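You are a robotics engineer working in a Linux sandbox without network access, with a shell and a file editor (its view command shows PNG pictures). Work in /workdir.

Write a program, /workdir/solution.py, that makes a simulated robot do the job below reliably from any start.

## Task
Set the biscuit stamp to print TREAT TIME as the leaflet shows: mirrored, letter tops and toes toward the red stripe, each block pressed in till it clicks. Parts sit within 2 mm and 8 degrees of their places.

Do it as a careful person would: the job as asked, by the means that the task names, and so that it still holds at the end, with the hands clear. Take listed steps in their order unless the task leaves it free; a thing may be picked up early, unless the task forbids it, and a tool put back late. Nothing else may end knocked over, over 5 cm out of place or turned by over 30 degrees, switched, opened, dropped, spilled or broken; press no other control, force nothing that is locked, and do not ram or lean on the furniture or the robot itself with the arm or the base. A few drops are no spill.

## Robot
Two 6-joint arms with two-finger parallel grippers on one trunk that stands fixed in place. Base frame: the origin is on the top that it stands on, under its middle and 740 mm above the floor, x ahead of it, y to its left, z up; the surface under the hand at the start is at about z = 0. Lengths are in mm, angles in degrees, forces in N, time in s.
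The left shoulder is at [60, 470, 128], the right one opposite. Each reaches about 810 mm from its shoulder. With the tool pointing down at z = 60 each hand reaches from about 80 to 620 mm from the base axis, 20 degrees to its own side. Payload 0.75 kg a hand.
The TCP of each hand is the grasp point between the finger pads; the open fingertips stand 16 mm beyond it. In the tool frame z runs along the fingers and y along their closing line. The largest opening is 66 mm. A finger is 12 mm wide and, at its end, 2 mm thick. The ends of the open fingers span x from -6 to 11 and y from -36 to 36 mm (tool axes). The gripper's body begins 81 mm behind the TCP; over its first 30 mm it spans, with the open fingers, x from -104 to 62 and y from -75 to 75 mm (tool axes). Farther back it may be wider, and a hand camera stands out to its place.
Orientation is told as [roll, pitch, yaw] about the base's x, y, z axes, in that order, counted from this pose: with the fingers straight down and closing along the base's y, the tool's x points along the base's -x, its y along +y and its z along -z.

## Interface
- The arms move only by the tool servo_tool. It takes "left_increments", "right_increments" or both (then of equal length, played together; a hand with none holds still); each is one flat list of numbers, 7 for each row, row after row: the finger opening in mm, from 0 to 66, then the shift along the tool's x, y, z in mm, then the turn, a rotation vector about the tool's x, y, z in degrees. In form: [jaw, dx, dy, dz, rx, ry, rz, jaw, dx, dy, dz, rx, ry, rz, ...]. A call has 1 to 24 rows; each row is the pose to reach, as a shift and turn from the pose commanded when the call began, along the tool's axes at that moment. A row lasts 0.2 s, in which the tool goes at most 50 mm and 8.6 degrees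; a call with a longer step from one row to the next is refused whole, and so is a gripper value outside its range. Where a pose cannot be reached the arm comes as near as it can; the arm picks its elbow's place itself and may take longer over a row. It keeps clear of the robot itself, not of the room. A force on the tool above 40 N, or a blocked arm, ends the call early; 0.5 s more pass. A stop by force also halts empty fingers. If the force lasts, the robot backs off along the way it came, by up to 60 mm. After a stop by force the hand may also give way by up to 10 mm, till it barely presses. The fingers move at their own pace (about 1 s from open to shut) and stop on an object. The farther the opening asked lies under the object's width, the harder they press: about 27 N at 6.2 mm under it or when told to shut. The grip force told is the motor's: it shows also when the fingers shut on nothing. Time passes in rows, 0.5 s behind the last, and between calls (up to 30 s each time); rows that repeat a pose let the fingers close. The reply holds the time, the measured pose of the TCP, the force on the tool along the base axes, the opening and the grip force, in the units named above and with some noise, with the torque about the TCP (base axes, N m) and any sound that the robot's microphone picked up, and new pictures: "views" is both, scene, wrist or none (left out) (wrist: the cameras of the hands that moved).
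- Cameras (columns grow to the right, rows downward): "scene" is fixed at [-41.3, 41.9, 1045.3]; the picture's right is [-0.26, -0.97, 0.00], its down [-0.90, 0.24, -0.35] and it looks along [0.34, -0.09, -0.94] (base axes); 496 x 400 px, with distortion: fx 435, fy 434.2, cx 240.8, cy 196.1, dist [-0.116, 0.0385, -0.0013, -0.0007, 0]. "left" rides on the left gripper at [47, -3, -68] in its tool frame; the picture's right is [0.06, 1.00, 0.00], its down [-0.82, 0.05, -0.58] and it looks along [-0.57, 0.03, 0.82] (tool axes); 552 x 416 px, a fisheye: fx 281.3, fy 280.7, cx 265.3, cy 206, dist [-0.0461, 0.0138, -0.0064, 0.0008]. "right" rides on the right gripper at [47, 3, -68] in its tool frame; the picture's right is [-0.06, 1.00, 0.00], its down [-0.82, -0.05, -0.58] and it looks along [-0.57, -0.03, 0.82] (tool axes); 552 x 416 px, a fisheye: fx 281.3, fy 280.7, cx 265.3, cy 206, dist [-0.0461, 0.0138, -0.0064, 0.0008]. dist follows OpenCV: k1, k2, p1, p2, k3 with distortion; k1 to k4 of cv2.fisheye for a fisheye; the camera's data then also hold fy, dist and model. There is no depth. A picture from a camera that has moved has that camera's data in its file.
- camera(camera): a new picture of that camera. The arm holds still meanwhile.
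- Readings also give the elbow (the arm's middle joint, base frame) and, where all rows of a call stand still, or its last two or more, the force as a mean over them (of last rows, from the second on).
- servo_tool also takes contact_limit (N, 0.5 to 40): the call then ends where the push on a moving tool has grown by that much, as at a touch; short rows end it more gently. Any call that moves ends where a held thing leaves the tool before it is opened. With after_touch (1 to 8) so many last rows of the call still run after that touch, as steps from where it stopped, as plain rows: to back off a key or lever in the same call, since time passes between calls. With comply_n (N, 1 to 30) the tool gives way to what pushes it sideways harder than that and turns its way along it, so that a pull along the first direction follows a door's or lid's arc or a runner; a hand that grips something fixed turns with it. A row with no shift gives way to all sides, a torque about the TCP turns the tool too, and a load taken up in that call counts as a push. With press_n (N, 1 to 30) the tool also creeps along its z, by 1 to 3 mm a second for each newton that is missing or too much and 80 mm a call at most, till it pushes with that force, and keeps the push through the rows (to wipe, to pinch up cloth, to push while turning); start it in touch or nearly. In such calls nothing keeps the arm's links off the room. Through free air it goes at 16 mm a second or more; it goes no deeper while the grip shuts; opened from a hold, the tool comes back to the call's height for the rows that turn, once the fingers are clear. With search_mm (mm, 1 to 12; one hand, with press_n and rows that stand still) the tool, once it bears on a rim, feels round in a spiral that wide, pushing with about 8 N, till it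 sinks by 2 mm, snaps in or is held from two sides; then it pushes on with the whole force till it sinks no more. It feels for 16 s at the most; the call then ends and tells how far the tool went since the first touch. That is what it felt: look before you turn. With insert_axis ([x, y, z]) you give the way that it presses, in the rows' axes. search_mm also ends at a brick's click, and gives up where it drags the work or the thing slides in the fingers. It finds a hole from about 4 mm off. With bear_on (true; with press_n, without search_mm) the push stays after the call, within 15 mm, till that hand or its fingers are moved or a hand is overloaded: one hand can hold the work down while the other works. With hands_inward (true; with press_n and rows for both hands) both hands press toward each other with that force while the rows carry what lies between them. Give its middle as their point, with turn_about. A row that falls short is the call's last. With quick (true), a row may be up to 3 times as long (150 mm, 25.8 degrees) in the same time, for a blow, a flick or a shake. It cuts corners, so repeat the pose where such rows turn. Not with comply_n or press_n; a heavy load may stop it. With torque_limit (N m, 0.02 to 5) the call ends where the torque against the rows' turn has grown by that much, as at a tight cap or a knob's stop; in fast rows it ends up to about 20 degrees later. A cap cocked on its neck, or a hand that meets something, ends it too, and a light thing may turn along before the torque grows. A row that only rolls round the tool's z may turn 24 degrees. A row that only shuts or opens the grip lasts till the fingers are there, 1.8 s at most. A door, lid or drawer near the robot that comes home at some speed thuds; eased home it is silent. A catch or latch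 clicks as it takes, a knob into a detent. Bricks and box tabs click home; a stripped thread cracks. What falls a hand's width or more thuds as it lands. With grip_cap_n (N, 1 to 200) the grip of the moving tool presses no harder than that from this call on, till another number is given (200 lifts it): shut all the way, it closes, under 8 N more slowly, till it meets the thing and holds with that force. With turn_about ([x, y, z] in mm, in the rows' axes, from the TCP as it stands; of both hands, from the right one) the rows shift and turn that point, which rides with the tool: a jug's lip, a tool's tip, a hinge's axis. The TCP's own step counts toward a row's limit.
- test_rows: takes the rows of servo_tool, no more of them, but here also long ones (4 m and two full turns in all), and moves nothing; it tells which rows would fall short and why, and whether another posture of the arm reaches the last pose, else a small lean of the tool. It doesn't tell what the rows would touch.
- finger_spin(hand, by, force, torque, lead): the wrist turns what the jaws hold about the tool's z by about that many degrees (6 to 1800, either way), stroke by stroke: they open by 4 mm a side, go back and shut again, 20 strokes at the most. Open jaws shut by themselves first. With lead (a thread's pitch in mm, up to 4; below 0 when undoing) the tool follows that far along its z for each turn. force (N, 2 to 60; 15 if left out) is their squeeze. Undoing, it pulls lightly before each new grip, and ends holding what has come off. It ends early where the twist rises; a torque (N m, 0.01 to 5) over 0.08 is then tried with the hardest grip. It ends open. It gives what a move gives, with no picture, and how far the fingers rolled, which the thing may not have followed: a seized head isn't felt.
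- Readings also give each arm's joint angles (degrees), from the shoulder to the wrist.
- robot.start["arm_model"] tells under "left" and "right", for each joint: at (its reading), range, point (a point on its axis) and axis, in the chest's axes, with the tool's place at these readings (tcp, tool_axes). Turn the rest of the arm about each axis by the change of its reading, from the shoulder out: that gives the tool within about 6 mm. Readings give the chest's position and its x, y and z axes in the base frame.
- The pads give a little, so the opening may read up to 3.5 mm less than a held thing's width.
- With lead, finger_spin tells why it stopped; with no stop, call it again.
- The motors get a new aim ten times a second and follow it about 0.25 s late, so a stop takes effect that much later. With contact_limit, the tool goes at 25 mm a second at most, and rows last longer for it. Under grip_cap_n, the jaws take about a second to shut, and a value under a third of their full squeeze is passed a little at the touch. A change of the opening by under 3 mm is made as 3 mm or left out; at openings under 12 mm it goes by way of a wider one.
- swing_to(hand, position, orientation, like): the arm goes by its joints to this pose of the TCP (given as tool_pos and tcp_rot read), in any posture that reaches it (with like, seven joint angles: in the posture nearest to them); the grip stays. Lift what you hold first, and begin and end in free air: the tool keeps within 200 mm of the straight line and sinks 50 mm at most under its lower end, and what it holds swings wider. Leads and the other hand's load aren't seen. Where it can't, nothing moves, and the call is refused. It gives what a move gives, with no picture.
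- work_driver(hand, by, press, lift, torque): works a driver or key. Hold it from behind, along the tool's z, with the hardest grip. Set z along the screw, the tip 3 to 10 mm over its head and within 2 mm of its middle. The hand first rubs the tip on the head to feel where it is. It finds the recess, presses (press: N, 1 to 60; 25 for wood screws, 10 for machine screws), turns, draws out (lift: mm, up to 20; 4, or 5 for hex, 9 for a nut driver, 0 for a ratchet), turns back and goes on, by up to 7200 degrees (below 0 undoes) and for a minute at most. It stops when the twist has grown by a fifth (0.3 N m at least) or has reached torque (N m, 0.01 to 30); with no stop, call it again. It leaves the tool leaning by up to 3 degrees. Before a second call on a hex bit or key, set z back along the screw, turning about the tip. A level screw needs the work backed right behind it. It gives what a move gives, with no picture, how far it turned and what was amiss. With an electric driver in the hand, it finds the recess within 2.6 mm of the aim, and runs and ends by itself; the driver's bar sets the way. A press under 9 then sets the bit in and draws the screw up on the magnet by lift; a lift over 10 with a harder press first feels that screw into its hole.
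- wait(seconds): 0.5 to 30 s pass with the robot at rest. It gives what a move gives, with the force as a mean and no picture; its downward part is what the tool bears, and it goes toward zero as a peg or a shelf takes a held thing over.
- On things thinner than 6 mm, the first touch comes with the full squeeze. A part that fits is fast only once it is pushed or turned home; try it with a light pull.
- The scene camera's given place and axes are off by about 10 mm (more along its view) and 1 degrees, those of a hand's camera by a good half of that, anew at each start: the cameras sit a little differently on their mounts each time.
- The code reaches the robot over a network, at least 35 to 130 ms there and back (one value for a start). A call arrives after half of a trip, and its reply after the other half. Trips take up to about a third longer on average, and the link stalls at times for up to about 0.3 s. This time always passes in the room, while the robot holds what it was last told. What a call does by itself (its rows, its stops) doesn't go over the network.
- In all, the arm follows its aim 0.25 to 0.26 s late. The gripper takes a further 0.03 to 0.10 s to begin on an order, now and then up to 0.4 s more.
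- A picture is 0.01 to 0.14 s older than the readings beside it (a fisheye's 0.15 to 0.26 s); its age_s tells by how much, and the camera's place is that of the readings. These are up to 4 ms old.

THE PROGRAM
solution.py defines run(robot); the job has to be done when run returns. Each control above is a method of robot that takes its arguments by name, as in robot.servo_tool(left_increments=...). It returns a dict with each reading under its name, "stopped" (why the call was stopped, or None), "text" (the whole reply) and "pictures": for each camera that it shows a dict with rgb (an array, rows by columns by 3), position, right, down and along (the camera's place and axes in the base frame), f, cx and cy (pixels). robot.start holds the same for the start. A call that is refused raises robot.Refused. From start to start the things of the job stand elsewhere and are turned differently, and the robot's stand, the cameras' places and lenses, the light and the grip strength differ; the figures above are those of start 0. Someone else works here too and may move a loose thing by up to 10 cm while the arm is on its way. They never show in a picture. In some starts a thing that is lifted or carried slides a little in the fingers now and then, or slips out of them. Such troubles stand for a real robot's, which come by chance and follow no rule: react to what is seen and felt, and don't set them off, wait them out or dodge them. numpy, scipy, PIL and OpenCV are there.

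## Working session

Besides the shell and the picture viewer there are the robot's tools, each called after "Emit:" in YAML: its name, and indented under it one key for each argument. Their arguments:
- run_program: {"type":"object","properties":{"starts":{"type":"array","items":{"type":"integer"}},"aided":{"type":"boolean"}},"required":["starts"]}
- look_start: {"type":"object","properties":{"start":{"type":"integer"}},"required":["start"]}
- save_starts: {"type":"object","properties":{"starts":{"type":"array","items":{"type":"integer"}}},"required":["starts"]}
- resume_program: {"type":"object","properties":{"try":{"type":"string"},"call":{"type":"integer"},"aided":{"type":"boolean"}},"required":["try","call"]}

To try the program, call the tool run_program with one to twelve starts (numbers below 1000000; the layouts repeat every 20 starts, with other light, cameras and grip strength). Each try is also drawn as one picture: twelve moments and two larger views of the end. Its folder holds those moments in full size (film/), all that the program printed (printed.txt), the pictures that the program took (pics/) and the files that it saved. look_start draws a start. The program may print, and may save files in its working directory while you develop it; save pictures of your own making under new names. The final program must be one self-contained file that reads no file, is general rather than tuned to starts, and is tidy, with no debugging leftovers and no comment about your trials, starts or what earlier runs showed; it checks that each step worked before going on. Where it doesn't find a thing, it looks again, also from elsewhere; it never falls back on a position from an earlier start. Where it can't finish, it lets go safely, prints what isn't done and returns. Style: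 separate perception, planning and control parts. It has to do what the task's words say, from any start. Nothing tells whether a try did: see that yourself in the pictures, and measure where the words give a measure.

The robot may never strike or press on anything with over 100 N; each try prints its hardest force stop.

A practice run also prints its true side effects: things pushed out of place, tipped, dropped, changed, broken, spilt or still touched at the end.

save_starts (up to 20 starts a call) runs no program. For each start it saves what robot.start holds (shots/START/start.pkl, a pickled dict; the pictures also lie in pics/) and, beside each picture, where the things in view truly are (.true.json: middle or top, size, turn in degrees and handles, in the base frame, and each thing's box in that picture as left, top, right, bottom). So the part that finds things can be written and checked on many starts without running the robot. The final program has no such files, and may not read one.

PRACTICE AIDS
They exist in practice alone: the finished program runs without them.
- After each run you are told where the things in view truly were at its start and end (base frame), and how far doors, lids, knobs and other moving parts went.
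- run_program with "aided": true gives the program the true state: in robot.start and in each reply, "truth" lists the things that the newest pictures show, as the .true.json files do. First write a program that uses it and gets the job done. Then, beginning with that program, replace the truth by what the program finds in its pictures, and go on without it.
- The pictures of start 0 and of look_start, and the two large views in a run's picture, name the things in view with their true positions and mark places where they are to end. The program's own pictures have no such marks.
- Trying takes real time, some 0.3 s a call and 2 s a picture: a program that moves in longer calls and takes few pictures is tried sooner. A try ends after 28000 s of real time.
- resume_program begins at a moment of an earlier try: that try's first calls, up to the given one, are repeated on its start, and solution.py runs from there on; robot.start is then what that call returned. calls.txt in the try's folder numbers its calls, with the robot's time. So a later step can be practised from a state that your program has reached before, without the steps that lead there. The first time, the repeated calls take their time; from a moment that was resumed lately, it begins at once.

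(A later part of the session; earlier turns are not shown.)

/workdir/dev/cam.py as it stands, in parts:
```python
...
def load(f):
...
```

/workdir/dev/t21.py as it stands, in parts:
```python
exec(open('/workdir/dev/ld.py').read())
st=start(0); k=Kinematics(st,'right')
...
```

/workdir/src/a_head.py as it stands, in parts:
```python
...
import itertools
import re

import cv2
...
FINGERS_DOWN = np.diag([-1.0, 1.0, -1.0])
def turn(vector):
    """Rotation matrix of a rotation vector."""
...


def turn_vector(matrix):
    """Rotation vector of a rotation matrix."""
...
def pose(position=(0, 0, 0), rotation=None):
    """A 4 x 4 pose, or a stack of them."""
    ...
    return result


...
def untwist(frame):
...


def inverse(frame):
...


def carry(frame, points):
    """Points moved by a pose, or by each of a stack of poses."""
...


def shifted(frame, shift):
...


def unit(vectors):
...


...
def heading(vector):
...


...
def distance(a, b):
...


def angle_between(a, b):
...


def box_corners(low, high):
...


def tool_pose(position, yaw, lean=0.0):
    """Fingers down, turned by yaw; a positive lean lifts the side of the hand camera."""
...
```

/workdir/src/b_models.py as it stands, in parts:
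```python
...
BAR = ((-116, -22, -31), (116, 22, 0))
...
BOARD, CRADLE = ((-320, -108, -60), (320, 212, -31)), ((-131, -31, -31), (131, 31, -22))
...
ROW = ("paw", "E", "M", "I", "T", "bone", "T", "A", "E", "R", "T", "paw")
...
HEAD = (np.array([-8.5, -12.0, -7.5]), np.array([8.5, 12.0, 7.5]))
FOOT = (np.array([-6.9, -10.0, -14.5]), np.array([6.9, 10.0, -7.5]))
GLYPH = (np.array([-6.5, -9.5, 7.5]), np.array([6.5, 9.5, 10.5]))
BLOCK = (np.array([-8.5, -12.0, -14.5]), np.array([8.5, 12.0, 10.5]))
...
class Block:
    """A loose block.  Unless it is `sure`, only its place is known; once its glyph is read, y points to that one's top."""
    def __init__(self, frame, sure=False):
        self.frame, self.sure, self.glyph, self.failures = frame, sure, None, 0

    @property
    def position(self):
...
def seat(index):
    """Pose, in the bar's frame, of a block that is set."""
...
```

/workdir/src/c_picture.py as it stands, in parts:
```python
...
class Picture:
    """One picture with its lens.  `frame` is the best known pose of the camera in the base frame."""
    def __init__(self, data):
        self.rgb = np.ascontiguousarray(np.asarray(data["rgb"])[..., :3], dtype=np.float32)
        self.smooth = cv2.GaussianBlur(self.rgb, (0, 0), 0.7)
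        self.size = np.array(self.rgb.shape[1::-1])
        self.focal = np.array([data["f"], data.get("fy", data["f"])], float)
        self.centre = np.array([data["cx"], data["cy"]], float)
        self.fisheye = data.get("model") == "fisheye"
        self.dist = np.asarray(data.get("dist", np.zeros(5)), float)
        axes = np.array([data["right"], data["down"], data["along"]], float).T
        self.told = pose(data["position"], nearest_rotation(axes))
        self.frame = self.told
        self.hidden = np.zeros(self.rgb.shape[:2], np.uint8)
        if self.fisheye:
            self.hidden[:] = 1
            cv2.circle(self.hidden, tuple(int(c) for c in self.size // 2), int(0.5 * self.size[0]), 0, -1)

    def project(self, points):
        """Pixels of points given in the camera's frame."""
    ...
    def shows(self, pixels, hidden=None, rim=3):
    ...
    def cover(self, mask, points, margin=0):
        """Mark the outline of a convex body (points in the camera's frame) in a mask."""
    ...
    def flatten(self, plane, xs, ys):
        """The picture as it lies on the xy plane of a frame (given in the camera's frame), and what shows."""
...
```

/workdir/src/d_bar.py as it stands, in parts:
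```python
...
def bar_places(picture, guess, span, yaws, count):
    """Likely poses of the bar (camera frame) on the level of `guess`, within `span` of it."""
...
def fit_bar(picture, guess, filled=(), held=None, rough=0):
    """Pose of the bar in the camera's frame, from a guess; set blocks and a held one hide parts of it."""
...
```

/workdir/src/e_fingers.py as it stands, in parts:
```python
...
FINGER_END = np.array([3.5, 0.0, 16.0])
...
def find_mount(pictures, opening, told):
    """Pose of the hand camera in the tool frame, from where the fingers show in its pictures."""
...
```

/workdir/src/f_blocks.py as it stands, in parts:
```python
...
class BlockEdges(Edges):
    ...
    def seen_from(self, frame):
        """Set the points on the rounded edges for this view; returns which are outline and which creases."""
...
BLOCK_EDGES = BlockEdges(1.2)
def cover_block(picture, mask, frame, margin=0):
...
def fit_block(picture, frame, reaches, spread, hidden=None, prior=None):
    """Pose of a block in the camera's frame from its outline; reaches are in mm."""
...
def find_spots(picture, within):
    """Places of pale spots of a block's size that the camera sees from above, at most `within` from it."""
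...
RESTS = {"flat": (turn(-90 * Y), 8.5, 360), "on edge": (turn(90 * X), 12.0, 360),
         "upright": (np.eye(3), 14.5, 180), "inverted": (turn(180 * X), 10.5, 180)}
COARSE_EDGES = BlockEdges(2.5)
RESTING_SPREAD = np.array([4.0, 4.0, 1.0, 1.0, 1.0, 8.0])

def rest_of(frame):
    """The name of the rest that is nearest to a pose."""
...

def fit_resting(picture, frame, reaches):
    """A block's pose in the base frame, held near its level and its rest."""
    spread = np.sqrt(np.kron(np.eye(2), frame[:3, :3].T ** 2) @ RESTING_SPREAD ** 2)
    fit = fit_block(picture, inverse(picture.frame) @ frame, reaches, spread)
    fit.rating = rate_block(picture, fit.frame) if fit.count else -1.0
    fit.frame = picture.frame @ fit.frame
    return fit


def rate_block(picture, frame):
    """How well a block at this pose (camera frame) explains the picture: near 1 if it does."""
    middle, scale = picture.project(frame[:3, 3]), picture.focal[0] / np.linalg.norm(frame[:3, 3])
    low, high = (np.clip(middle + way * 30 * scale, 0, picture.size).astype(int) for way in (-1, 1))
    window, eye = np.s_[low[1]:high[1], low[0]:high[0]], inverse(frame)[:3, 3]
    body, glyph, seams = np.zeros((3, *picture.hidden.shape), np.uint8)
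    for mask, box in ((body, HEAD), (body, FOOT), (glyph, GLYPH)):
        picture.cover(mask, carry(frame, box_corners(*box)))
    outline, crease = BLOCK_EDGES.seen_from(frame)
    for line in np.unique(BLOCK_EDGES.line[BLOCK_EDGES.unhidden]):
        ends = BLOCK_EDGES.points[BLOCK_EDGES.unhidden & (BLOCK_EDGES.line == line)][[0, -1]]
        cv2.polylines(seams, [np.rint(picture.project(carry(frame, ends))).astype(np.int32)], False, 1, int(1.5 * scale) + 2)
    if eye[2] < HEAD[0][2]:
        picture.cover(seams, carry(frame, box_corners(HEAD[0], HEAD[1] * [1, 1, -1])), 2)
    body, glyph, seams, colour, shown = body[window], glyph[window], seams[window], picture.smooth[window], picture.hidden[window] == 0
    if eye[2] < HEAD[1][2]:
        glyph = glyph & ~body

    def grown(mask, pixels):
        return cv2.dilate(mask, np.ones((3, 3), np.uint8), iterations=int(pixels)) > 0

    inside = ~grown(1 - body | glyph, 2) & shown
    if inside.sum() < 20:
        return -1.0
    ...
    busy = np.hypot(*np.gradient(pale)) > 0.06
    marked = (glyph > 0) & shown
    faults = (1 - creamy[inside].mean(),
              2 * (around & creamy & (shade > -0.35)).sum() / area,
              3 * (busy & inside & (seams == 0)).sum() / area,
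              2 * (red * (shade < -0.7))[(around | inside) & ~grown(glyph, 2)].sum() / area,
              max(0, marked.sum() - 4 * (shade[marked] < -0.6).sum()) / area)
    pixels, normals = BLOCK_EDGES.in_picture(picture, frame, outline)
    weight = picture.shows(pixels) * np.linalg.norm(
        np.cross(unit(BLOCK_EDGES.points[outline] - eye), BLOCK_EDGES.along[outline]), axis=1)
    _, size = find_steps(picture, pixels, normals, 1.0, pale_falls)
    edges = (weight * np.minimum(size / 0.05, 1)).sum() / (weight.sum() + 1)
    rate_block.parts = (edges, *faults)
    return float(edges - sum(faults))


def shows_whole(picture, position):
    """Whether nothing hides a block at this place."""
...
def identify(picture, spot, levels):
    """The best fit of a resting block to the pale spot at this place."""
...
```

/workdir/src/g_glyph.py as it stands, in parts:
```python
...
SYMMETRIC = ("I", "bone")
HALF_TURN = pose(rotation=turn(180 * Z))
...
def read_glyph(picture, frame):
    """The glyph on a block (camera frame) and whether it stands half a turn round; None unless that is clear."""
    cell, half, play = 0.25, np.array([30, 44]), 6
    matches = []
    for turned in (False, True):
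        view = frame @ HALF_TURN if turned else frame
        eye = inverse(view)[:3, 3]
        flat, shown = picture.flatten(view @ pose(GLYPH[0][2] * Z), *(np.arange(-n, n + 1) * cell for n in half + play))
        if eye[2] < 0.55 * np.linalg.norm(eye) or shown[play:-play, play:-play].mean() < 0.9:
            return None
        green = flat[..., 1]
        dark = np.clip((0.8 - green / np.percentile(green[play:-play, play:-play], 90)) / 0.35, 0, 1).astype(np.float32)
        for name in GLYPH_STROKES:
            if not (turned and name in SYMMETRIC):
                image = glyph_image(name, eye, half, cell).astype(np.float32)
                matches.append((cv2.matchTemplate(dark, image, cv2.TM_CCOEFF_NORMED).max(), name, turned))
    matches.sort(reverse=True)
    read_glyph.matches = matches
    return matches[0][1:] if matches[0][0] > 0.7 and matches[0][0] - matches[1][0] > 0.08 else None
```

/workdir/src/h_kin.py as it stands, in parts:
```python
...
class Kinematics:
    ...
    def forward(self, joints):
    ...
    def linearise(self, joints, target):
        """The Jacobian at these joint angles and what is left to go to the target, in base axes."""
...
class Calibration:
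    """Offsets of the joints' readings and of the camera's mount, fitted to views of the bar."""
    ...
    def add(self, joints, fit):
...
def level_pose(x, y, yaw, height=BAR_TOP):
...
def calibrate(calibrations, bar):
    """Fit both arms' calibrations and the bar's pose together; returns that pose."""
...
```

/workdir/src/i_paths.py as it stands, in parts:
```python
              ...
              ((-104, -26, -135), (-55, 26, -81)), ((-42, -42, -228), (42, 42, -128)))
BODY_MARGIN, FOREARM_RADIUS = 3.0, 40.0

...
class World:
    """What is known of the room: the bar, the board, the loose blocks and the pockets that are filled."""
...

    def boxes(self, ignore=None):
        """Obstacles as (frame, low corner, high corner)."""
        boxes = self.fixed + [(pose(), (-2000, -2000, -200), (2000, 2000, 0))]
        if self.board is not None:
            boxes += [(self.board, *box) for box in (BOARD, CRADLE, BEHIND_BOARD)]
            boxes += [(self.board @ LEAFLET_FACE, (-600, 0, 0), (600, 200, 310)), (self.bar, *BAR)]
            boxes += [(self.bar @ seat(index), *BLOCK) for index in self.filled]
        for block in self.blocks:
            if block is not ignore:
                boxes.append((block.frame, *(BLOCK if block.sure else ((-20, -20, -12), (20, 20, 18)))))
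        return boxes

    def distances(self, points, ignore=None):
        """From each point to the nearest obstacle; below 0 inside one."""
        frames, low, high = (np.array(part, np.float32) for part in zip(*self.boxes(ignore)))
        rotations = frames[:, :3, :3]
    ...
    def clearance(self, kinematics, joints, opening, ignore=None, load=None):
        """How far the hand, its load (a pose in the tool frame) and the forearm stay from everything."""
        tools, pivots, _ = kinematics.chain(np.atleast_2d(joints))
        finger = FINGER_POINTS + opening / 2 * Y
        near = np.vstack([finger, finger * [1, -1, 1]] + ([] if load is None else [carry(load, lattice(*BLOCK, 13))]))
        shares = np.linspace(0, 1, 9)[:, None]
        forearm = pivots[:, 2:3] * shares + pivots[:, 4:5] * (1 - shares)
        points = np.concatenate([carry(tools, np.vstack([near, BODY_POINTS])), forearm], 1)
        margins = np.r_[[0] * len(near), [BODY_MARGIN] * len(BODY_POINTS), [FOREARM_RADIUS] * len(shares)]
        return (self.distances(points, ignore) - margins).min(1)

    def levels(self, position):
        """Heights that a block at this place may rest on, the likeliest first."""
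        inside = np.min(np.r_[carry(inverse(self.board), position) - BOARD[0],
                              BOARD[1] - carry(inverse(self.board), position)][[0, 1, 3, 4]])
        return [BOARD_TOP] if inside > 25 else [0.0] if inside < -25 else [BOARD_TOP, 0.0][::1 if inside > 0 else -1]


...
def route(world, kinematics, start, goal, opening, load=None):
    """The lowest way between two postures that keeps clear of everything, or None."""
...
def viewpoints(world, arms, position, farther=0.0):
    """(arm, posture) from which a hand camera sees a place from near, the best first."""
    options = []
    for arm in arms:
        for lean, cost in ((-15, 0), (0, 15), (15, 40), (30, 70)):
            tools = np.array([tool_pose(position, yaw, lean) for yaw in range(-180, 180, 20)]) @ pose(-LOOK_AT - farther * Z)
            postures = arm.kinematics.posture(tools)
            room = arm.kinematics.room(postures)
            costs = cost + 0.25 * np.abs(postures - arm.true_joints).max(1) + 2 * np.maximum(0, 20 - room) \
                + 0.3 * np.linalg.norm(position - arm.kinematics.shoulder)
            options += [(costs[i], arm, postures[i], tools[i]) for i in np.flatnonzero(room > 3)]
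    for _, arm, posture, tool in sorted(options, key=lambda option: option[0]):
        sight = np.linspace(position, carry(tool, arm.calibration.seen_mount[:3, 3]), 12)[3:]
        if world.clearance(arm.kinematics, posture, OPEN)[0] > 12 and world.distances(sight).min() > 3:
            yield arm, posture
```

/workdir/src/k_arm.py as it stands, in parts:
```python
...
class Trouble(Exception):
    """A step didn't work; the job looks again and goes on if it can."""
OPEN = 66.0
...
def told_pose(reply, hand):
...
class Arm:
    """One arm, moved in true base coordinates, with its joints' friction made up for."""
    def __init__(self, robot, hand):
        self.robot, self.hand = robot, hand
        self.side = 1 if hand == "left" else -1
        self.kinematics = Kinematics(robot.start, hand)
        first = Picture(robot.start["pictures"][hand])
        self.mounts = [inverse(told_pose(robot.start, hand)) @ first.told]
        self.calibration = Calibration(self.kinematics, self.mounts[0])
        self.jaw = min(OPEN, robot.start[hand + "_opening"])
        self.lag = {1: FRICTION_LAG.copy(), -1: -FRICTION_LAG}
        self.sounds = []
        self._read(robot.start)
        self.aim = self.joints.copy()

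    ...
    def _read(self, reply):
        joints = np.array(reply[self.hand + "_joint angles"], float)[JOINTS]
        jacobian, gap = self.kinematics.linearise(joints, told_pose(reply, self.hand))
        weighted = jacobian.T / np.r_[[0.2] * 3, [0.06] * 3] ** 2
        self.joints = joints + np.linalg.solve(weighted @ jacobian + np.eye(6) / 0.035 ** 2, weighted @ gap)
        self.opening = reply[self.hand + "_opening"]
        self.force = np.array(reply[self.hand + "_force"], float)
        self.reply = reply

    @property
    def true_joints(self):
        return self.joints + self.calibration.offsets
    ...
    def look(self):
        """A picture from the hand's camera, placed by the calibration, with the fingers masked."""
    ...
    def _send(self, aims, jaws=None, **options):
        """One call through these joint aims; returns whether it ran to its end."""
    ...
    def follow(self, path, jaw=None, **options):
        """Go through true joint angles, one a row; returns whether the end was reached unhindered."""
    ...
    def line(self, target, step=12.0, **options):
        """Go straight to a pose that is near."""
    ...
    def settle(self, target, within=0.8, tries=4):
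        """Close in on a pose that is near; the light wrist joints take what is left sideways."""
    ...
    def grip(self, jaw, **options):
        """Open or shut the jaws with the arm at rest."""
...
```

```bash
cd /workdir; python - <<'E'
import re
def sub(f,a,b,n=1):
    s=open(f).read(); assert a in s,(f,a); open(f,'w').write(s.replace(a,b,n))
sub('src/a_head.py','import re\n','')
sub('src/b_models.py','GLYPH = (np.array([-6.5, -9.5, 7.5]), np.array([6.5, 9.5, 10.5]))','GLYPH = (np.array([-6.8, -9.6, 7.5]), np.array([6.8, 9.6, 10.5]))')
sub('src/c_picture.py','''            cv2.circle(self.hidden, tuple(int(c) for c in self.size // 2), int(0.5 * self.size[0]), 0, -1)
''','''            cv2.circle(self.hidden, tuple(int(c) for c in self.size // 2), int(0.5 * self.size[0]), 0, -1)
        self.beyond_lens = self.hidden.copy()
''')
sub('src/f_blocks.py','RESTING_SPREAD = np.array([4.0, 4.0, 1.0, 1.0, 1.0, 8.0])','RESTING_SPREAD = np.array([4.0, 4.0, 1.3, 1.0, 1.0, 8.0])')
sub('src/f_blocks.py','''def fit_resting(''','''def levelled(frame):
    """A block's pose with its tilt from the nearest rest taken out."""
    axis = np.abs(frame[2, :3]).argmax()
    up = frame[:3, axis] * np.sign(frame[2, axis])
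    return pose(frame[:3, 3], turn(unit(np.cross(up, Z)) * np.degrees(np.arccos(min(up[2], 1.0)))) @ frame[:3, :3])


def fit_resting(''')
s=open('src/f_blocks.py').read()
s=s.rstrip('\n')+'''


def refit(picture, frame):
    """The best fit of a resting block near the pose that it is thought to have."""
    fits = []
    for shift in itertools.product((0, -4, 4), (0, -4, 4), (0,)):
        fits.append(fit_resting(picture, shifted(frame, shift), (3, 2, 1.2, 0.8, 0.5)))
        if fits[-1].rating > 0.88:
            break
    return max(fits, key=lambda fit: fit.rating)


def fit_held(picture, hold):
    """Pose, in the tool frame, of the block between the fingers; it may have slid or turned on the pads."""
    camera = inverse(picture.frame) @ picture.tool

    def fit_from(start, reaches, spread):
        spread = np.sqrt(np.kron(np.eye(2), start[:3, :3].T ** 2) @ np.array(spread) ** 2)
        fit = fit_block(picture, camera @ start, reaches, spread, picture.beyond_lens)
        fit.rating = rate_block(picture, fit.frame, picture.beyond_lens) + fit.support if fit.count else -1.0
        fit.frame = inverse(camera) @ fit.frame
        return fit

    best = fit_from(hold, (2, 1.5, 1, 0.5), (1.5, 1, 1.5, 0.5, 1.5, 0.5))
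    if best.support < 0.8:
        for x, z, angle in itertools.product((-4, 0, 4), (-3, 1, 5), (-16, 0, 16)):
            start = pose(hold[:3, 3] + [x, 0, z], turn(angle * Y) @ hold[:3, :3])
            fit = fit_from(start, (3, 2.5, 2, 1.2, 0.8, 0.5), (3, 1, 3, 0.5, 8, 0.5))
            if fit.rating > best.rating + 0.1:
                best = fit
    return best


'''
s=s.replace('def rate_block(picture, frame):','def rate_block(picture, frame, hidden=None):')
s=s.replace('''    body, glyph, seams, colour, shown = body[window], glyph[window], seams[window], picture.smooth[window], picture.hidden[window] == 0
''','''    body, glyph, seams, colour = body[window], glyph[window], seams[window], picture.smooth[window]
    shown = (picture.hidden if hidden is None else hidden)[window] == 0
''')
s=s.replace('weight = picture.shows(pixels) * np.linalg.norm(','weight = picture.shows(pixels, hidden) * np.linalg.norm(')
open('src/f_blocks.py','w').write(s)
sub('src/g_glyph.py','''        flat, shown = picture.flatten(view @ pose(GLYPH[0][2] * Z), *(np.arange(-n, n + 1) * cell for n in half + play))
''','''        flat, shown = picture.flatten(view @ pose(GLYPH[0][2] * Z), *(np.arange(-n, n + 1) * cell for n in half + play))
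''')
sub('src/i_paths.py','BODY_MARGIN, FOREARM_RADIUS = 3.0, 40.0','BODY_MARGIN, FOREARM_RADIUS = 6.0, 40.0')
sub('src/i_paths.py','''    def levels(self, position):''','''    def free_spots(self, ignore=None):
        """Places on the board where a block can be set down, and how far each is from other things."""
        spots = np.array(list(itertools.product(np.arange(-280, 281, 20), np.arange(-85, 186, 15), [BOARD[1][2]])))
        gaps = np.linalg.norm(np.maximum(np.abs(spots[:, :2]) - CRADLE[1][:2], 0), axis=1) + 20
        spots = carry(self.board, spots)
        for block in self.blocks:
            if block is not ignore:
                gaps = np.minimum(gaps, np.linalg.norm((spots - block.position)[:, :2], axis=1))
        return spots[gaps > 48], gaps[gaps > 48]

    def levels(self, position):''')
sub('src/k_arm.py','''        self.reply = reply
''','''        self.reply = reply
        if reply.get("heard"):
            self.sounds.append(str(reply["heard"]))
''')
s=open('src/k_arm.py').read().rstrip('\n')+'''

    def press(self, force, rows, **options):
        """Push straight down with that force."""
        true, _ = self.kinematics.linearise(self.true_joints, self.tool)
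        told, _ = self.kinematics.linearise(self.joints, self.tool)
        axis = self.kinematics.forward(self.aim)[:3, :3].T @ told[:3] @ np.linalg.solve(true, np.r_[-Z, 0, 0, 0])
        return self._send([self.aim] * rows, press_n=force, insert_axis=[float(a) for a in unit(axis)], **options)


'''
open('src/k_arm.py','w').write(s)
E
cat > src/g_stock.py <<'E'
# ---- keeping stock of the loose blocks ----------------------------------------

def note_glyph(picture, block):
    """Read a block's glyph, if the picture shows it."""
    found = read_glyph(picture, inverse(picture.frame) @ block.frame)
    trace("glyph", picture, block, found)
    if found:
        block.glyph, block.frame = found[0], block.frame @ HALF_TURN if found[1] else block.frame
    return found is not None


def block_at(picture, blocks, spot):
    """The block, if any, that a pale spot in this picture belongs to."""
    eye = picture.frame[:3, 3]
    misses = [np.linalg.norm(np.cross(block.position - eye, unit(spot - eye))) for block in blocks]
    return blocks[int(np.argmin(misses))] if blocks and min(misses) < 20 else None


def loose_spots(world, picture, within):
    """Pale spots that aren't part of the bar, the leaflet or the robot."""
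    camera = inverse(picture.frame) @ world.bar
    picture.cover(picture.hidden, carry(camera, box_corners(*BAR)), 1)
    for index in world.filled:
        picture.cover(picture.hidden, carry(camera @ seat(index), box_corners(*BLOCK)), 3)
    spots = find_spots(picture, within)
    return spots[world.distances(spots, blocks=[]) > 4] if len(spots) else spots


def note_spots(world, picture, within):
    """Add the spots of a picture from afar as blocks that still need a close look."""
    for spot in loose_spots(world, picture, within):
        if block_at(picture, world.blocks, spot) is None:
            world.blocks.append(Block(pose(spot)))


def note_blocks(world, picture, within):
    """Identify what a close picture shows, apart from the blocks that are known already."""
    for spot in loose_spots(world, picture, within):
        known = block_at(picture, world.blocks, spot)
        if known is not None and known.sure:
            continue
        fit = identify(picture, spot, world.levels(spot))
        trace("identify", picture, fit, spot)
        if fit.rating > 0.75 and shows_whole(picture, fit.frame[:3, 3]):
            block = Block(levelled(fit.frame), sure=True)
            note_glyph(picture, block)
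            world.blocks = [other for other in world.blocks if other is not known
                            and distance(other.frame, block.frame) > (15 if other.sure else 25)] + [block]
        elif known is not None and (fit.rating > 0.3 or not shows_whole(picture, spot)):
            known.frame, known.sighted = pose(spot), picture
        elif known is None and fit.rating > 0.4:
            world.blocks.append(Block(pose(spot)))


E
cat > src/j_plan.py <<'E'
# ---- taking and setting down --------------------------------------------------
#
# The hand can't lean far enough to put a lying block straight into the bar.  So it takes the block
# with a lean one way, sets it down upright with a lean the other way, and takes it again from above.
# A block that is out of reach for that is first carried to a better place.

HOLD = np.array([3.5, 0.0, 13.0])     # the middle of a gripped block in the tool frame
HOVER, ABOVE_SEAT = 28.0, 30.0        # heights from which the hand looks and goes straight down
LEANS = (0, -20, 20, -40, 32, -48)
TIPS_NEEDED = {"upright": 0, "flat": 1, "on edge": 1, "inverted": 2}


class Grasp:
    """An arm's hold on a block: that one's pose in the tool frame and its width between the pads."""

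    def __init__(self, arm, hold, width):
        self.arm, self.hold, self.width = arm, hold, width
        self.opening = width + 16

    def tool(self, frame):
        return frame @ inverse(self.hold)


def grasps(arms, frame):
    for axis, sign, lean in itertools.product(np.flatnonzero(np.abs(frame[2, :3]) < 0.5), (1, -1), LEANS):
        middle = frame[:3, 3] + frame[:3, axis] * (BLOCK[0] + BLOCK[1])[axis] / 2
        tool = tool_pose(middle, heading(sign * frame[:3, axis]) - 90, lean) @ pose(-HOLD)
        for arm in arms:
            yield Grasp(arm, inverse(tool) @ frame, (BLOCK[1] - BLOCK[0])[axis])


def releases(hold):
    """Poses of the tool, at yaw 0, in which a block held so touches down at the origin and comes to rest."""
    for up in np.vstack([hold[:3, :3].T, -hold[:3, :3].T]):
        needed = np.degrees(np.arctan2(up[0], -up[2]))
        for lean in {np.clip(needed, -40, 32), np.clip(needed, -48, 40)}:
            if abs(up[1]) < 0.3 and abs(lean - needed) < 12:
                tool = tool_pose((0, 0, 0), 0, lean)
                lowest = min(carry(tool @ hold, box_corners(*box))[:, 2].min() for box in (HEAD, FOOT, GLYPH))
                yield shifted(tool, -np.r_[(tool @ hold)[:2, 3], lowest])


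def effort(arm, tools, since):
    """A cost for poses of the tool: far from a posture and near the arm's limits is dear, out of reach endless."""
    postures = arm.kinematics.posture(tools)
    room = np.minimum(arm.kinematics.room(postures), arm.kinematics.room(arm.kinematics.posture(shifted(tools, HOVER * Z))))
    return np.where(room > 4, 0.2 * np.abs(postures - since).max(-1) + 3 * np.maximum(0, 20 - room), np.inf)


def has_room(world, grasp, tools, block):
    """Whether the open hand fits at these poses, which lie just over the ground, and on its way down to them."""
    kinematics = grasp.arm.kinematics
    return np.all([world.clearance(kinematics, kinematics.posture(shifted(tools, up * Z)), grasp.opening, block) > 4
                   for up in (3, HOVER)], 0)


def plan_pocket(world, grasp, glyph):
    """The pocket's number and the block's pose there (bar frame) for a block held so, or None."""
    arm, (x, _, z), options = grasp.arm, grasp.hold[:3, 3] - HOLD, []
    if abs(grasp.hold[1, 1]) < 0.9 or grasp.hold[2, 2] > -0.992 or abs(x) > 3.5 or not -3 < z < 5:
        return None
    for index in set(range(len(ROW))) - world.filled:
        if glyph in (ROW[index], None):
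            for place in (seat(index), seat(index) @ HALF_TURN)[:1 + (glyph in SYMMETRIC or glyph is None)]:
                neighbours = len(world.filled & {index - 1, index + 1})
                options.append((effort(arm, grasp.tool(world.bar @ place), arm.true_joints) + 10 * neighbours ** 2, index, place))
    cost, *best = min(options, key=lambda option: option[0], default=[np.inf])
    return best if cost < np.inf else None


def advances(world, grasp, frame, glyph):
    """Whether a block taken so can go into the bar or be tipped."""
    tips = TIPS_NEEDED[rest_of(frame)]
    if not tips:
        return plan_pocket(world, grasp, glyph) is not None
    return any(TIPS_NEEDED[rest_of(tool @ grasp.hold)] < tips for tool in releases(grasp.hold))


class SetDown:
    def __init__(self, cost, tool, frame, onward):
        self.cost, self.tool, self.frame, self.onward = cost, tool, frame, onward


def plan_set_down(world, arms, grasp, block, tool_now):
    """Where to set a held block down so that it is tipped as far as can be and easy to take again, or None."""
    arm, options = grasp.arm, []
    spots, gaps = world.free_spots(block)
    spins = np.array([turn(yaw * Z) for yaw in range(0, 360, 20)])
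    places = pose(spots[:, None], spins).reshape(-1, 4, 4)
    away = np.linalg.norm(spots - tool_now[:3, 3], axis=1) + np.linalg.norm(spots - world.bar[:3, 3], axis=1)
    base = np.repeat(np.maximum(0, 70 - gaps) + 0.1 * away, len(spins))
    for release in releases(grasp.hold):
        rest = rest_of(release @ grasp.hold)
        resting = pose(RESTS[rest][1] * Z, levelled(release @ grasp.hold)[:3, :3])
        costs = base + effort(arm, places @ release, arm.kinematics.posture(tool_now)) + 1000 * TIPS_NEEDED[rest] \
            + 2 * angle_between(resting, release @ grasp.hold)
        chosen = np.flatnonzero(costs < np.inf)
        tools, frames, costs = places[chosen] @ release, places[chosen] @ resting, costs[chosen]
        onward = [other for other in grasps(arms, resting) if advances(world, other, resting, block.glyph)]
        efforts = np.array([effort(other.arm, other.tool(frames), other.arm.kinematics.posture(tools) if other.arm is arm
                                   else other.arm.true_joints) for other in onward]).reshape(len(onward), len(chosen))
        for part in np.array_split(np.argsort(costs + efforts.min(0, initial=400))[:600], 20):
            part = part[has_room(world, grasp, tools[part], block)] if len(part) else part
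            extra = np.full(len(part), 400.0)
            for other, row in zip(onward, efforts[:, part]):
                reached = np.flatnonzero(row < extra)
                if len(reached):
                    reached = reached[has_room(world, other, other.tool(frames[part[reached]]), block)]
                    extra[reached] = row[reached]
            options += [SetDown(costs[i] + more, tools[i], frames[i], more < 400) for i, more in zip(part, extra)]
            if (extra < 400).any():
                break
    return min(options, key=lambda option: option.cost, default=None)


def plan_grasp(world, arms, blocks):
    """The next block and the grasp on it: one that brings it nearer to the bar, else one that carries it to a better place."""
    options = []
    for block in blocks:
        for grasp in grasps(arms, block.frame):
            tool = grasp.tool(block.frame)
            cost = effort(grasp.arm, tool, grasp.arm.true_joints)
            if cost < np.inf:
                direct = advances(world, grasp, block.frame, block.glyph)
                cost += 600 * TIPS_NEEDED[rest_of(block.frame)] + 700 * block.failures + 300 * (not direct) \
                    + 100 * (abs(grasp.hold[1, 2]) > 0.5) + 60 * (1 + tool[2, 2]) + 40 * (tool[2, 0] > 0.1)
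                options.append((cost, block, grasp, tool, direct))
    for _, block, grasp, tool, direct in sorted(options, key=lambda option: option[0]):
        if has_room(world, grasp, tool, block)[0]:
            if direct and rest_of(block.frame) == "upright":
                return block, grasp
            plan = plan_set_down(world, arms, grasp, block, tool)
            if plan and (plan.onward or TIPS_NEEDED[rest_of(plan.frame)] < TIPS_NEEDED[rest_of(block.frame)]):
                return block, grasp
    return None


E
cat > src/l_job.py <<'E'
# =============================================================================
# The job
# =============================================================================

# Views of the bar for the calibration, for the right arm: offset from its middle, yaw and lean.
CALIBRATION_VIEWS = (((0, -40, 170), 0, 0), ((0, -40, 120), 45, 0), ((0, -40, 100), 90, 0), ((0, -100, 90), 90, 0),
                     ((-20, -90, 150), -30, 0), ((-20, -60, 140), -80, 0), ((-60, -100, 110), 0, -20), ((20, -60, 130), 0, 30))
MAX_STEPS, MAX_SEARCHES, MAX_FAILURES = 300, 6, 8


class Job:
    def __init__(self, robot):
        self.robot = robot
        self.arms = [Arm(robot, hand) for hand in ("left", "right")]
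        self.world = World([arm.kinematics.shoulder for arm in self.arms])
        self.unparked = list(self.arms)
        self.grasp = self.held = None
        self.clicked, self.searches = set(), 0

    # ---- getting about ----

    def travel(self, arm, posture, jaw):
        """Take an arm to a posture along a clear way."""
        hold = self.grasp.hold if self.grasp and self.grasp.arm is arm else None
        for _ in range(2):
            path = route(self.world, arm.kinematics, arm.true_joints, posture, max(jaw, arm.opening), hold)
            if path is None:
                raise Trouble(f"there is no clear way for the {arm.hand} arm")
            if not arm.follow(path, jaw):
                raise Trouble(f"the {arm.hand} arm was stopped on its way")
            if np.abs(arm.true_joints - posture).max() < 2.5:
                return
        raise Trouble(f"the {arm.hand} arm didn't arrive")

    def park(self, arm):
        if arm in self.unparked:
            rest = tool_pose(arm.kinematics.shoulder * [1, 0.96, 0] + [170, 0, 250], -20 * arm.side)
            self.travel(arm, arm.kinematics.posture(rest), OPEN)
            self.unparked.remove(arm)

    def go(self, arm, posture, jaw=OPEN):
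        """Travel, once the other arm is out of the way."""
        for other in self.arms:
            if other is not arm:
                self.park(other)
        self.unparked = [arm]
        self.travel(arm, posture, jaw)

    # ---- looking ----

    def scene_picture(self):
        for arm in self.arms:
            self.park(arm)
        return Picture(self.robot.camera(camera="scene")["pictures"]["scene"])

    def find_bar(self):
        """Find the bar from afar, then calibrate both arms on close views of it."""
        picture = self.scene_picture()
        middle = inverse(picture.frame) @ level_pose(260, 0, 0)
        for place in bar_places(picture, middle, (200, 200), np.arange(-180, 180, 4), 3):
            self.world.bar = self.world.board = picture.frame @ place
            if all(self.calibrate_arm(arm) for arm in self.arms):
                return
        raise Trouble("the stamp bar wasn't found")

    def calibrate_arm(self, arm):
        world, calibration, pictures = self.world, arm.calibration, []
        calibration.views = []
        for offset, yaw, lean in CALIBRATION_VIEWS:
            position = world.bar[:3, 3] * [1, 1, 0] + np.array(offset) * [1, -arm.side, 1]
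            posture = arm.kinematics.posture(tool_pose(position, -arm.side * yaw, lean))
            if arm.kinematics.room(posture) < 3 or world.clearance(arm.kinematics, posture, OPEN)[0] < 12:
                continue
            self.go(arm, posture)
            if not pictures:
                calibration.seen_mount = find_mount([arm.look()], arm.opening, arm.told_mount)
            picture = arm.look()
            pictures.append(picture)
            fit = fit_bar(picture, inverse(picture.frame) @ world.bar, rough=25 if calibration.views else 70)
            trace("calview", arm.hand, untwist(inverse(world.bar) @ picture.frame @ fit.frame), fit.support, fit.count)
            if fit.support > 0.7:
                calibration.add(picture.joints, fit)
                world.bar = world.board = calibrate([other.calibration for other in self.arms], world.bar)
        if len(calibration.views) < 4:
            return False
        calibration.seen_mount = find_mount(pictures, arm.opening, arm.told_mount)
        world.bar = world.board = calibrate([other.calibration for other in self.arms], world.bar)
        trace("cal", arm.hand, calibration.values, world.bar[:3, 3], heading(world.bar[:3, 0]))
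        return True

    def survey(self):
        """Look over the board and the table round it for blocks; each time from other places."""
        world, spread = self.world, np.random.default_rng(self.searches)
        for arm in sorted(self.arms, key=lambda arm: arm not in self.unparked):
            for x, y in ((-60, 90), (100, 90), (100, 270), (-60, 270)):
                place = world.board[:3, 3] + [x, y * arm.side, -20] + min(self.searches, 3) * spread.uniform(-30, 30, 3) * [1, 1, 0]
                for _, posture in itertools.islice(viewpoints(world, [arm], place, 140), 1):
                    self.go(arm, posture)
                    note_spots(world, arm.look(), 450)
        if self.searches:
            note_spots(world, self.scene_picture(), 1400)
        self.searches += 1

    def inspect(self, block):
        """Take a close look at a place where there may be a block; each time from another side."""
        world = self.world
        for arm, posture in viewpoints(world, self.arms, block.position):
            tool = arm.kinematics.forward(posture)
            if all(angle_between(tool, earlier) > 50 for earlier in block.views):
                block.views.append(tool)
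                self.go(arm, posture)
                picture = arm.look()
                note_blocks(world, picture, 220)
                if block.sighted is picture and len(block.views) < 4:
                    return
                break
        if block in world.blocks:
            world.blocks.remove(block)

    def look_at_load(self):
        """Measure how the block sits in the fingers, and read it; returns the picture."""
        grasp, block = self.grasp, self.held
        picture = grasp.arm.look()
        if grasp.arm.opening < 10:
            raise Trouble("a block slipped out of the fingers")
        fit = fit_held(picture, grasp.hold)
        trace("held", picture, fit, grasp.hold)
        if fit.support > 0.55:
            grasp.hold = fit.frame
        block.frame = picture.tool @ grasp.hold
        fingers, picture.hidden = picture.hidden, picture.beyond_lens
        note_glyph(picture, block)
        picture.hidden, grasp.hold = fingers, inverse(picture.tool) @ block.frame
        return picture

    def look_at_bar(self, picture, filled):
        """The bar's pose as this picture has it."""
        world, camera = self.world, inverse(picture.frame)
        held = camera @ self.held.frame if self.held else None
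        for rough in (0, 25, 110):
            fit = fit_bar(picture, camera @ world.bar, filled, held, rough)
            trace("bar", picture, fit, world.bar)
            if fit.support > 0.7 and fit.count > 40:
                return picture.frame @ fit.frame
        raise Trouble("the bar isn't where it was")

    # ---- handling ----

    def pick(self, block, grasp):
        """Look at the block from just above, and take it if the plan still holds."""
        world, arm = self.world, grasp.arm
        planned = grasp.tool(block.frame)
        block.failures += 1
        self.go(arm, arm.kinematics.posture(shifted(planned, HOVER * Z)), grasp.opening)
        picture = arm.look()
        fit = refit(picture, block.frame)
        trace("refit", picture, fit, block.frame)
        if fit.rating > 0.6 and fit.support > 0.65:
            block.frame = levelled(fit.frame)
            note_glyph(picture, block)
        else:
            block.sure, block.glyph = False, None
        note_blocks(world, picture, 170)
        plan = plan_grasp(world, self.arms, [block]) if block.sure and block in world.blocks else None
        if plan is None:
            return
        grasp = plan[1]
        target = grasp.tool(block.frame)
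        if grasp.arm is not arm or distance(target, planned) > 10 or angle_between(target, planned) > 12:
            return
        if not (arm.line(shifted(target, 14 * Z), 8) and arm.line(target, 8)):
            raise Trouble("the fingers met something on their way down")
        arm.settle(target, 1.0, 2)
        trace("at", arm, target)
        if distance(arm.tool, target) > 4:
            raise Trouble("the fingers didn't get round the block")
        arm.grip(0)
        trace("at", arm, target)
        if abs(arm.opening - grasp.width + 1.2) > 2.8:
            block.sure, block.glyph = False, None
            arm.grip(grasp.opening)
            raise Trouble("the fingers didn't close on the block")
        grasp.hold = shifted(grasp.hold, ((inverse(arm.tool) @ block.frame)[:3, 3] - grasp.hold[:3, 3]) * [1, 0, 1])
        world.blocks.remove(block)
        self.grasp, self.held = grasp, block
        block.failures -= 1
        if not arm.line(shifted(target, HOVER * Z)):
            raise Trouble("the block couldn't be lifted")

    def put_away(self):
        """Put the held block into its pocket if it can go there, else set it down."""
        self.look_at_load()
        pocket = self.held.glyph and self.held.failures % 3 != 2 and plan_pocket(self.world, self.grasp, self.held.glyph)
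        self.held.failures += 1
        if pocket:
            self.insert(*pocket)
        else:
            self.set_down()

    def set_down(self):
        world, grasp, block, arm = self.world, self.grasp, self.held, self.grasp.arm
        plan = plan_set_down(world, self.arms, grasp, block, arm.tool)
        if plan is None:
            raise Trouble("there is no place to set a block down")
        trace("setdown", plan)
        hold = grasp.hold
        self.go(arm, arm.kinematics.posture(shifted(plan.tool, HOVER * Z)), 0)
        picture = self.look_at_load()
        cover_block(picture, picture.hidden, inverse(picture.frame) @ block.frame, 6)
        note_blocks(world, picture, 170)
        if distance(hold, grasp.hold) > 2.5 or angle_between(hold, grasp.hold) > 5 or not has_room(world, grasp, plan.tool, None)[0] \
                or any(distance(other.frame, plan.frame) < 35 for other in world.blocks):
            return
        if not (arm.line(shifted(plan.tool, 10 * Z), 8) and arm.line(plan.tool, 5)):
            raise Trouble("the block met something on its way down")
        trace("at", arm, plan.tool)
        block.frame = shifted(plan.frame, (arm.tool[:3, 3] - plan.tool[:3, 3]) * [1, 1, 0])
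        block.failures -= 1
        world.blocks.append(block)
        self.let_go()

    def let_go(self):
        arm, opening = self.grasp.arm, self.grasp.opening
        self.grasp = self.held = None
        arm.grip(opening)
        arm.line(shifted(arm.tool, HOVER * Z))

    def insert(self, index, place):
        world, grasp, block, arm = self.world, self.grasp, self.held, self.grasp.arm
        self.go(arm, arm.kinematics.posture(shifted(grasp.tool(world.bar @ place), ABOVE_SEAT * Z)), 0)
        hold = grasp.hold
        picture = self.look_at_load()
        bar = self.look_at_bar(picture, world.filled)
        if distance(bar @ place, world.bar @ place) > 6:
            world.bar = level_pose(*bar[:2, 3], heading(bar[:3, 0]), bar[2, 3])
            return
        if block.glyph != ROW[index] or angle_between(hold, grasp.hold) > 10 or not plan_pocket(world, grasp, block.glyph):
            return
        seated = pose((bar @ place)[:3, 3], turn(heading(bar[:3, 0]) * Z) @ place[:3, :3])
        aside = 0.6 * ((index - 1 in world.filled) - (index + 1 in world.filled)) * bar[:3, 0]
        target = grasp.tool(seated)
        arm.sounds.clear()
        for height, shift in ((27, aside), (19, aside), (10, aside), (3, 0)):
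            goal = shifted(target, height * Z + shift)
            if not arm.line(goal, 5):
                raise Trouble("the block met something on its way into the bar")
            if height > 5:
                arm.settle(goal, 0.6, 2)
            trace("at", arm, goal)
        for _ in range(3):
            arm.press(22, 2, search_mm=3)
            trace("at", arm, target)
            if arm.tool[2, 3] < target[2, 3] + 3.5:
                break
        else:
            raise Trouble("the block didn't go into its pocket")
        if not self.heard_click(arm):
            arm.press(30, 8)
            trace("at", arm, target)
        world.filled.add(index)
        self.let_go()
        if self.heard_click(arm):
            self.clicked.add(index)
        self.check_seat(arm, index)

    @staticmethod
    def heard_click(arm):
        return any("snap" in sound or "click" in sound for sound in arm.sounds)

    def check_seat(self, arm, index):
        """See that the right block stands in the pocket, and press it home if it hasn't clicked."""
        world = self.world
        picture = arm.look()
        seated = self.look_at_bar(picture, world.filled) @ seat(index)
        found = read_glyph(picture, inverse(picture.frame) @ seated)
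        trace("seat", picture, seated, index, found, index in self.clicked)
        if index not in self.clicked:
            self.press_home(arm, index, seated)

    def press_home(self, arm, index, seated):
        """Press on a block's top with the shut fingers."""
        top = pose(carry(seated, GLYPH[1][2] * Z), arm.tool[:3, :3]) @ pose(-FINGER_END)
        arm.line(shifted(top, 12 * Z))
        arm.grip(0)
        arm.line(shifted(top, 3 * Z), 5)
        arm.settle(shifted(top, 3 * Z), 0.8, 2)
        arm.sounds.clear()
        arm.press(30, 12)
        trace("at", arm, top)
        for _ in range(8):
            if self.heard_click(arm) or arm.reply["stopped"]:
                break
        if self.heard_click(arm):
            self.clicked.add(index)
        arm.line(shifted(top, 20 * Z))

    def recover(self):
        """After trouble: get the hand up, and note a block that it has lost."""
        for arm in self.unparked:
            if self.world.clearance(arm.kinematics, arm.true_joints, arm.opening)[0] < 25:
                arm.line(shifted(arm.tool, HOVER * Z))
        if self.grasp:
            arm = self.grasp.arm
            arm.look()
            if arm.opening < 10:
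                self.world.blocks.append(Block(pose(np.r_[(arm.tool @ self.grasp.hold)[:2, 3], 22])))
                self.grasp = self.held = None

    # ---- the whole ----

    def step(self):
        """Do the next thing; returns False when there is nothing left to try."""
        world = self.world
        if self.held:
            self.put_away()
            return True
        sure = [block for block in world.blocks if block.sure]
        if len(sure) + len(world.filled) >= len(ROW) and not any(block.glyph is None and not block.sure and block.failures for block in world.blocks):
            world.blocks = sure
        doubtful = [block for block in world.blocks if not block.sure]
        if doubtful:
            here = self.unparked[0].tool if self.unparked else world.bar
            self.inspect(min(doubtful, key=lambda block: distance(block.frame, here)))
            return True
        plan = plan_grasp(world, self.arms, [block for block in sure if block.failures < MAX_FAILURES])
        if plan:
            trace("plan", *plan)
            self.pick(*plan)
        elif self.searches < MAX_SEARCHES:
            self.survey()
        else:
            return False
        return True

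    def work(self):
        for _ in range(MAX_STEPS):
            trace("state", self)
            try:
                if len(self.world.filled) == len(ROW) or not self.step():
                    return
            except Trouble as trouble:
                trace("TROUBLE", trouble)
                print(f"Trying again: {trouble}.")
                self.recover()

    def finish(self):
        for arm in self.arms:
            self.park(arm)
        left = [f"{index + 1} ({glyph})" for index, glyph in enumerate(ROW) if index not in self.clicked]
        print("Not done: no block has clicked into pocket " + ", ".join(left) + "." if left else "The stamp is set.")


def run(robot):
    job = Job(robot)
    trace("start", robot.start)
    try:
        job.find_bar()
        job.work()
    except (Trouble, robot.Refused) as trouble:
        print(f"Giving up: {trouble}.")
    job.finish()
E
python - <<'E'
def sub(f,a,b,n=1):
    s=open(f).read(); assert a in s,(f,a); open(f,'w').write(s.replace(a,b,n))
import os; os.chdir('/workdir')
sub('src/b_models.py','''        self.frame, self.sure, self.glyph, self.failures = frame, sure, None, 0
''','''        self.frame, self.sure, self.glyph, self.failures = frame, sure, None, 0
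        self.views, self.sighted = [], None
''')
sub('src/k_arm.py','''        self.mounts = [inverse(told_pose(robot.start, hand)) @ first.told]
        self.calibration = Calibration(self.kinematics, self.mounts[0])''','''        self.told_mount = inverse(told_pose(robot.start, hand)) @ first.told
        self.calibration = Calibration(self.kinematics, self.told_mount)''')
sub('src/i_paths.py','def boxes(self, ignore=None):','def boxes(self, blocks):')
sub('src/i_paths.py','''        for block in self.blocks:
            if block is not ignore:
                boxes.append((block.frame, *(BLOCK if block.sure else ((-20, -20, -12), (20, 20, 18)))))
        return boxes

    def distances(self, points, ignore=None):
        """From each point to the nearest obstacle; below 0 inside one."""
        frames, low, high = (np.array(part, np.float32) for part in zip(*self.boxes(ignore)))''','''        return boxes + [(block.frame, *BLOCK) if block.sure else (pose(block.position), (-20, -20, -12), (20, 20, 18))
                        for block in blocks]

    def distances(self, points, blocks):
        """From each point to the nearest obstacle, with these loose blocks; below 0 inside one."""
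        frames, low, high = (np.array(part, np.float32) for part in zip(*self.boxes(blocks)))''')
sub('src/i_paths.py','return (self.distances(points, ignore) - margins).min(1)','return (self.distances(points, [block for block in self.blocks if block is not ignore]) - margins).min(1)')
sub('src/i_paths.py','world.distances(sight).min() > 3','world.distances(sight, others).min() > 3')
sub('src/i_paths.py','''    options = []
    for arm in arms:
        for lean, cost''','''    options, others = [], [block for block in world.blocks if np.linalg.norm(block.position - position) > 25]
    for arm in arms:
        for lean, cost''')
s=open('src/i_paths.py').read().rstrip('\n')+'\n\n\n'; open('src/i_paths.py','w').write(s)
E
cat > dev/trace.py <<'E'


import pickle as _pk, time as _tm, os as _os
_S=dict(t=0,n=0,cpu=_tm.process_time())
def lp(*a):
    with open('out.txt','a') as f: print(f"{_S['t']:.0f}",*[np.round(x,2) if isinstance(x,(np.ndarray,float,np.floating)) else x for x in a],file=f)
def dump(tag,obj):
    with open('trace.pkl','ab') as f: _pk.dump((tag,obj),f)
def _shot(tag,p,frame,text):
    _os.makedirs('dbg',exist_ok=True); r=70; s=2
    fr=inverse(p.frame)@frame; c=np.clip(np.rint(p.project(fr[:3,3])).astype(int),0,p.size-1)
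    im=cv2.copyMakeBorder(np.clip(p.rgb[...,::-1],0,255).astype(np.uint8),r,r,r,r,0)[c[1]:c[1]+2*r,c[0]:c[0]+2*r]
    im=cv2.resize(im,None,fx=s,fy=s,interpolation=cv2.INTER_CUBIC); ol,cr=BLOCK_EDGES.seen_from(fr); px=p.project(carry(fr,BLOCK_EDGES.points))
    for m,col in((ol,(0,255,0)),(cr,(255,0,0))):
        for u in px[m]: cv2.circle(im,tuple(int(v) for v in np.rint(((u-c+r+.5)*s-.5)*8)),5,col,-1,cv2.LINE_AA,3)
    cv2.putText(im,f"{_S['t']:.0f} {tag} {text}",(2,12),0,.42,(0,255,255)); _S['k']=_S.get('k',0)+1
    cv2.imwrite(f"dbg/{_S['k']:04d}_{tag}.jpg",im)
def _pack(o):
    return {k:v for k,v in o.__dict__.items() if k!='sighted'}
def trace(kind,*a):
    if kind=='call':
        arm,aims,opt=a; _S['t']=arm.reply['t']
        r={k:v for k,v in arm.reply.items() if k not in('pictures','truth')}
        dump('call',dict(hand=arm.hand,aims=np.array(aims),opt=opt,reply=r,joints=arm.joints,cal=arm.calibration.values,mount=arm.calibration.seen_mount,pics=list(arm.reply.get('pictures',{}))))
        if r['stopped'] or r.get('heard'): lp('   !',r['stopped'],r.get('heard'),r.get(f'the {arm.hand} tool went since the first touch',''))
    elif kind=='start': dump('start',{k:v if k!='pictures' else {h:dict(d,rgb=np.zeros((4,4,3))) for h,d in v.items()} for k,v in a[0].items()})
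    elif kind=='state':
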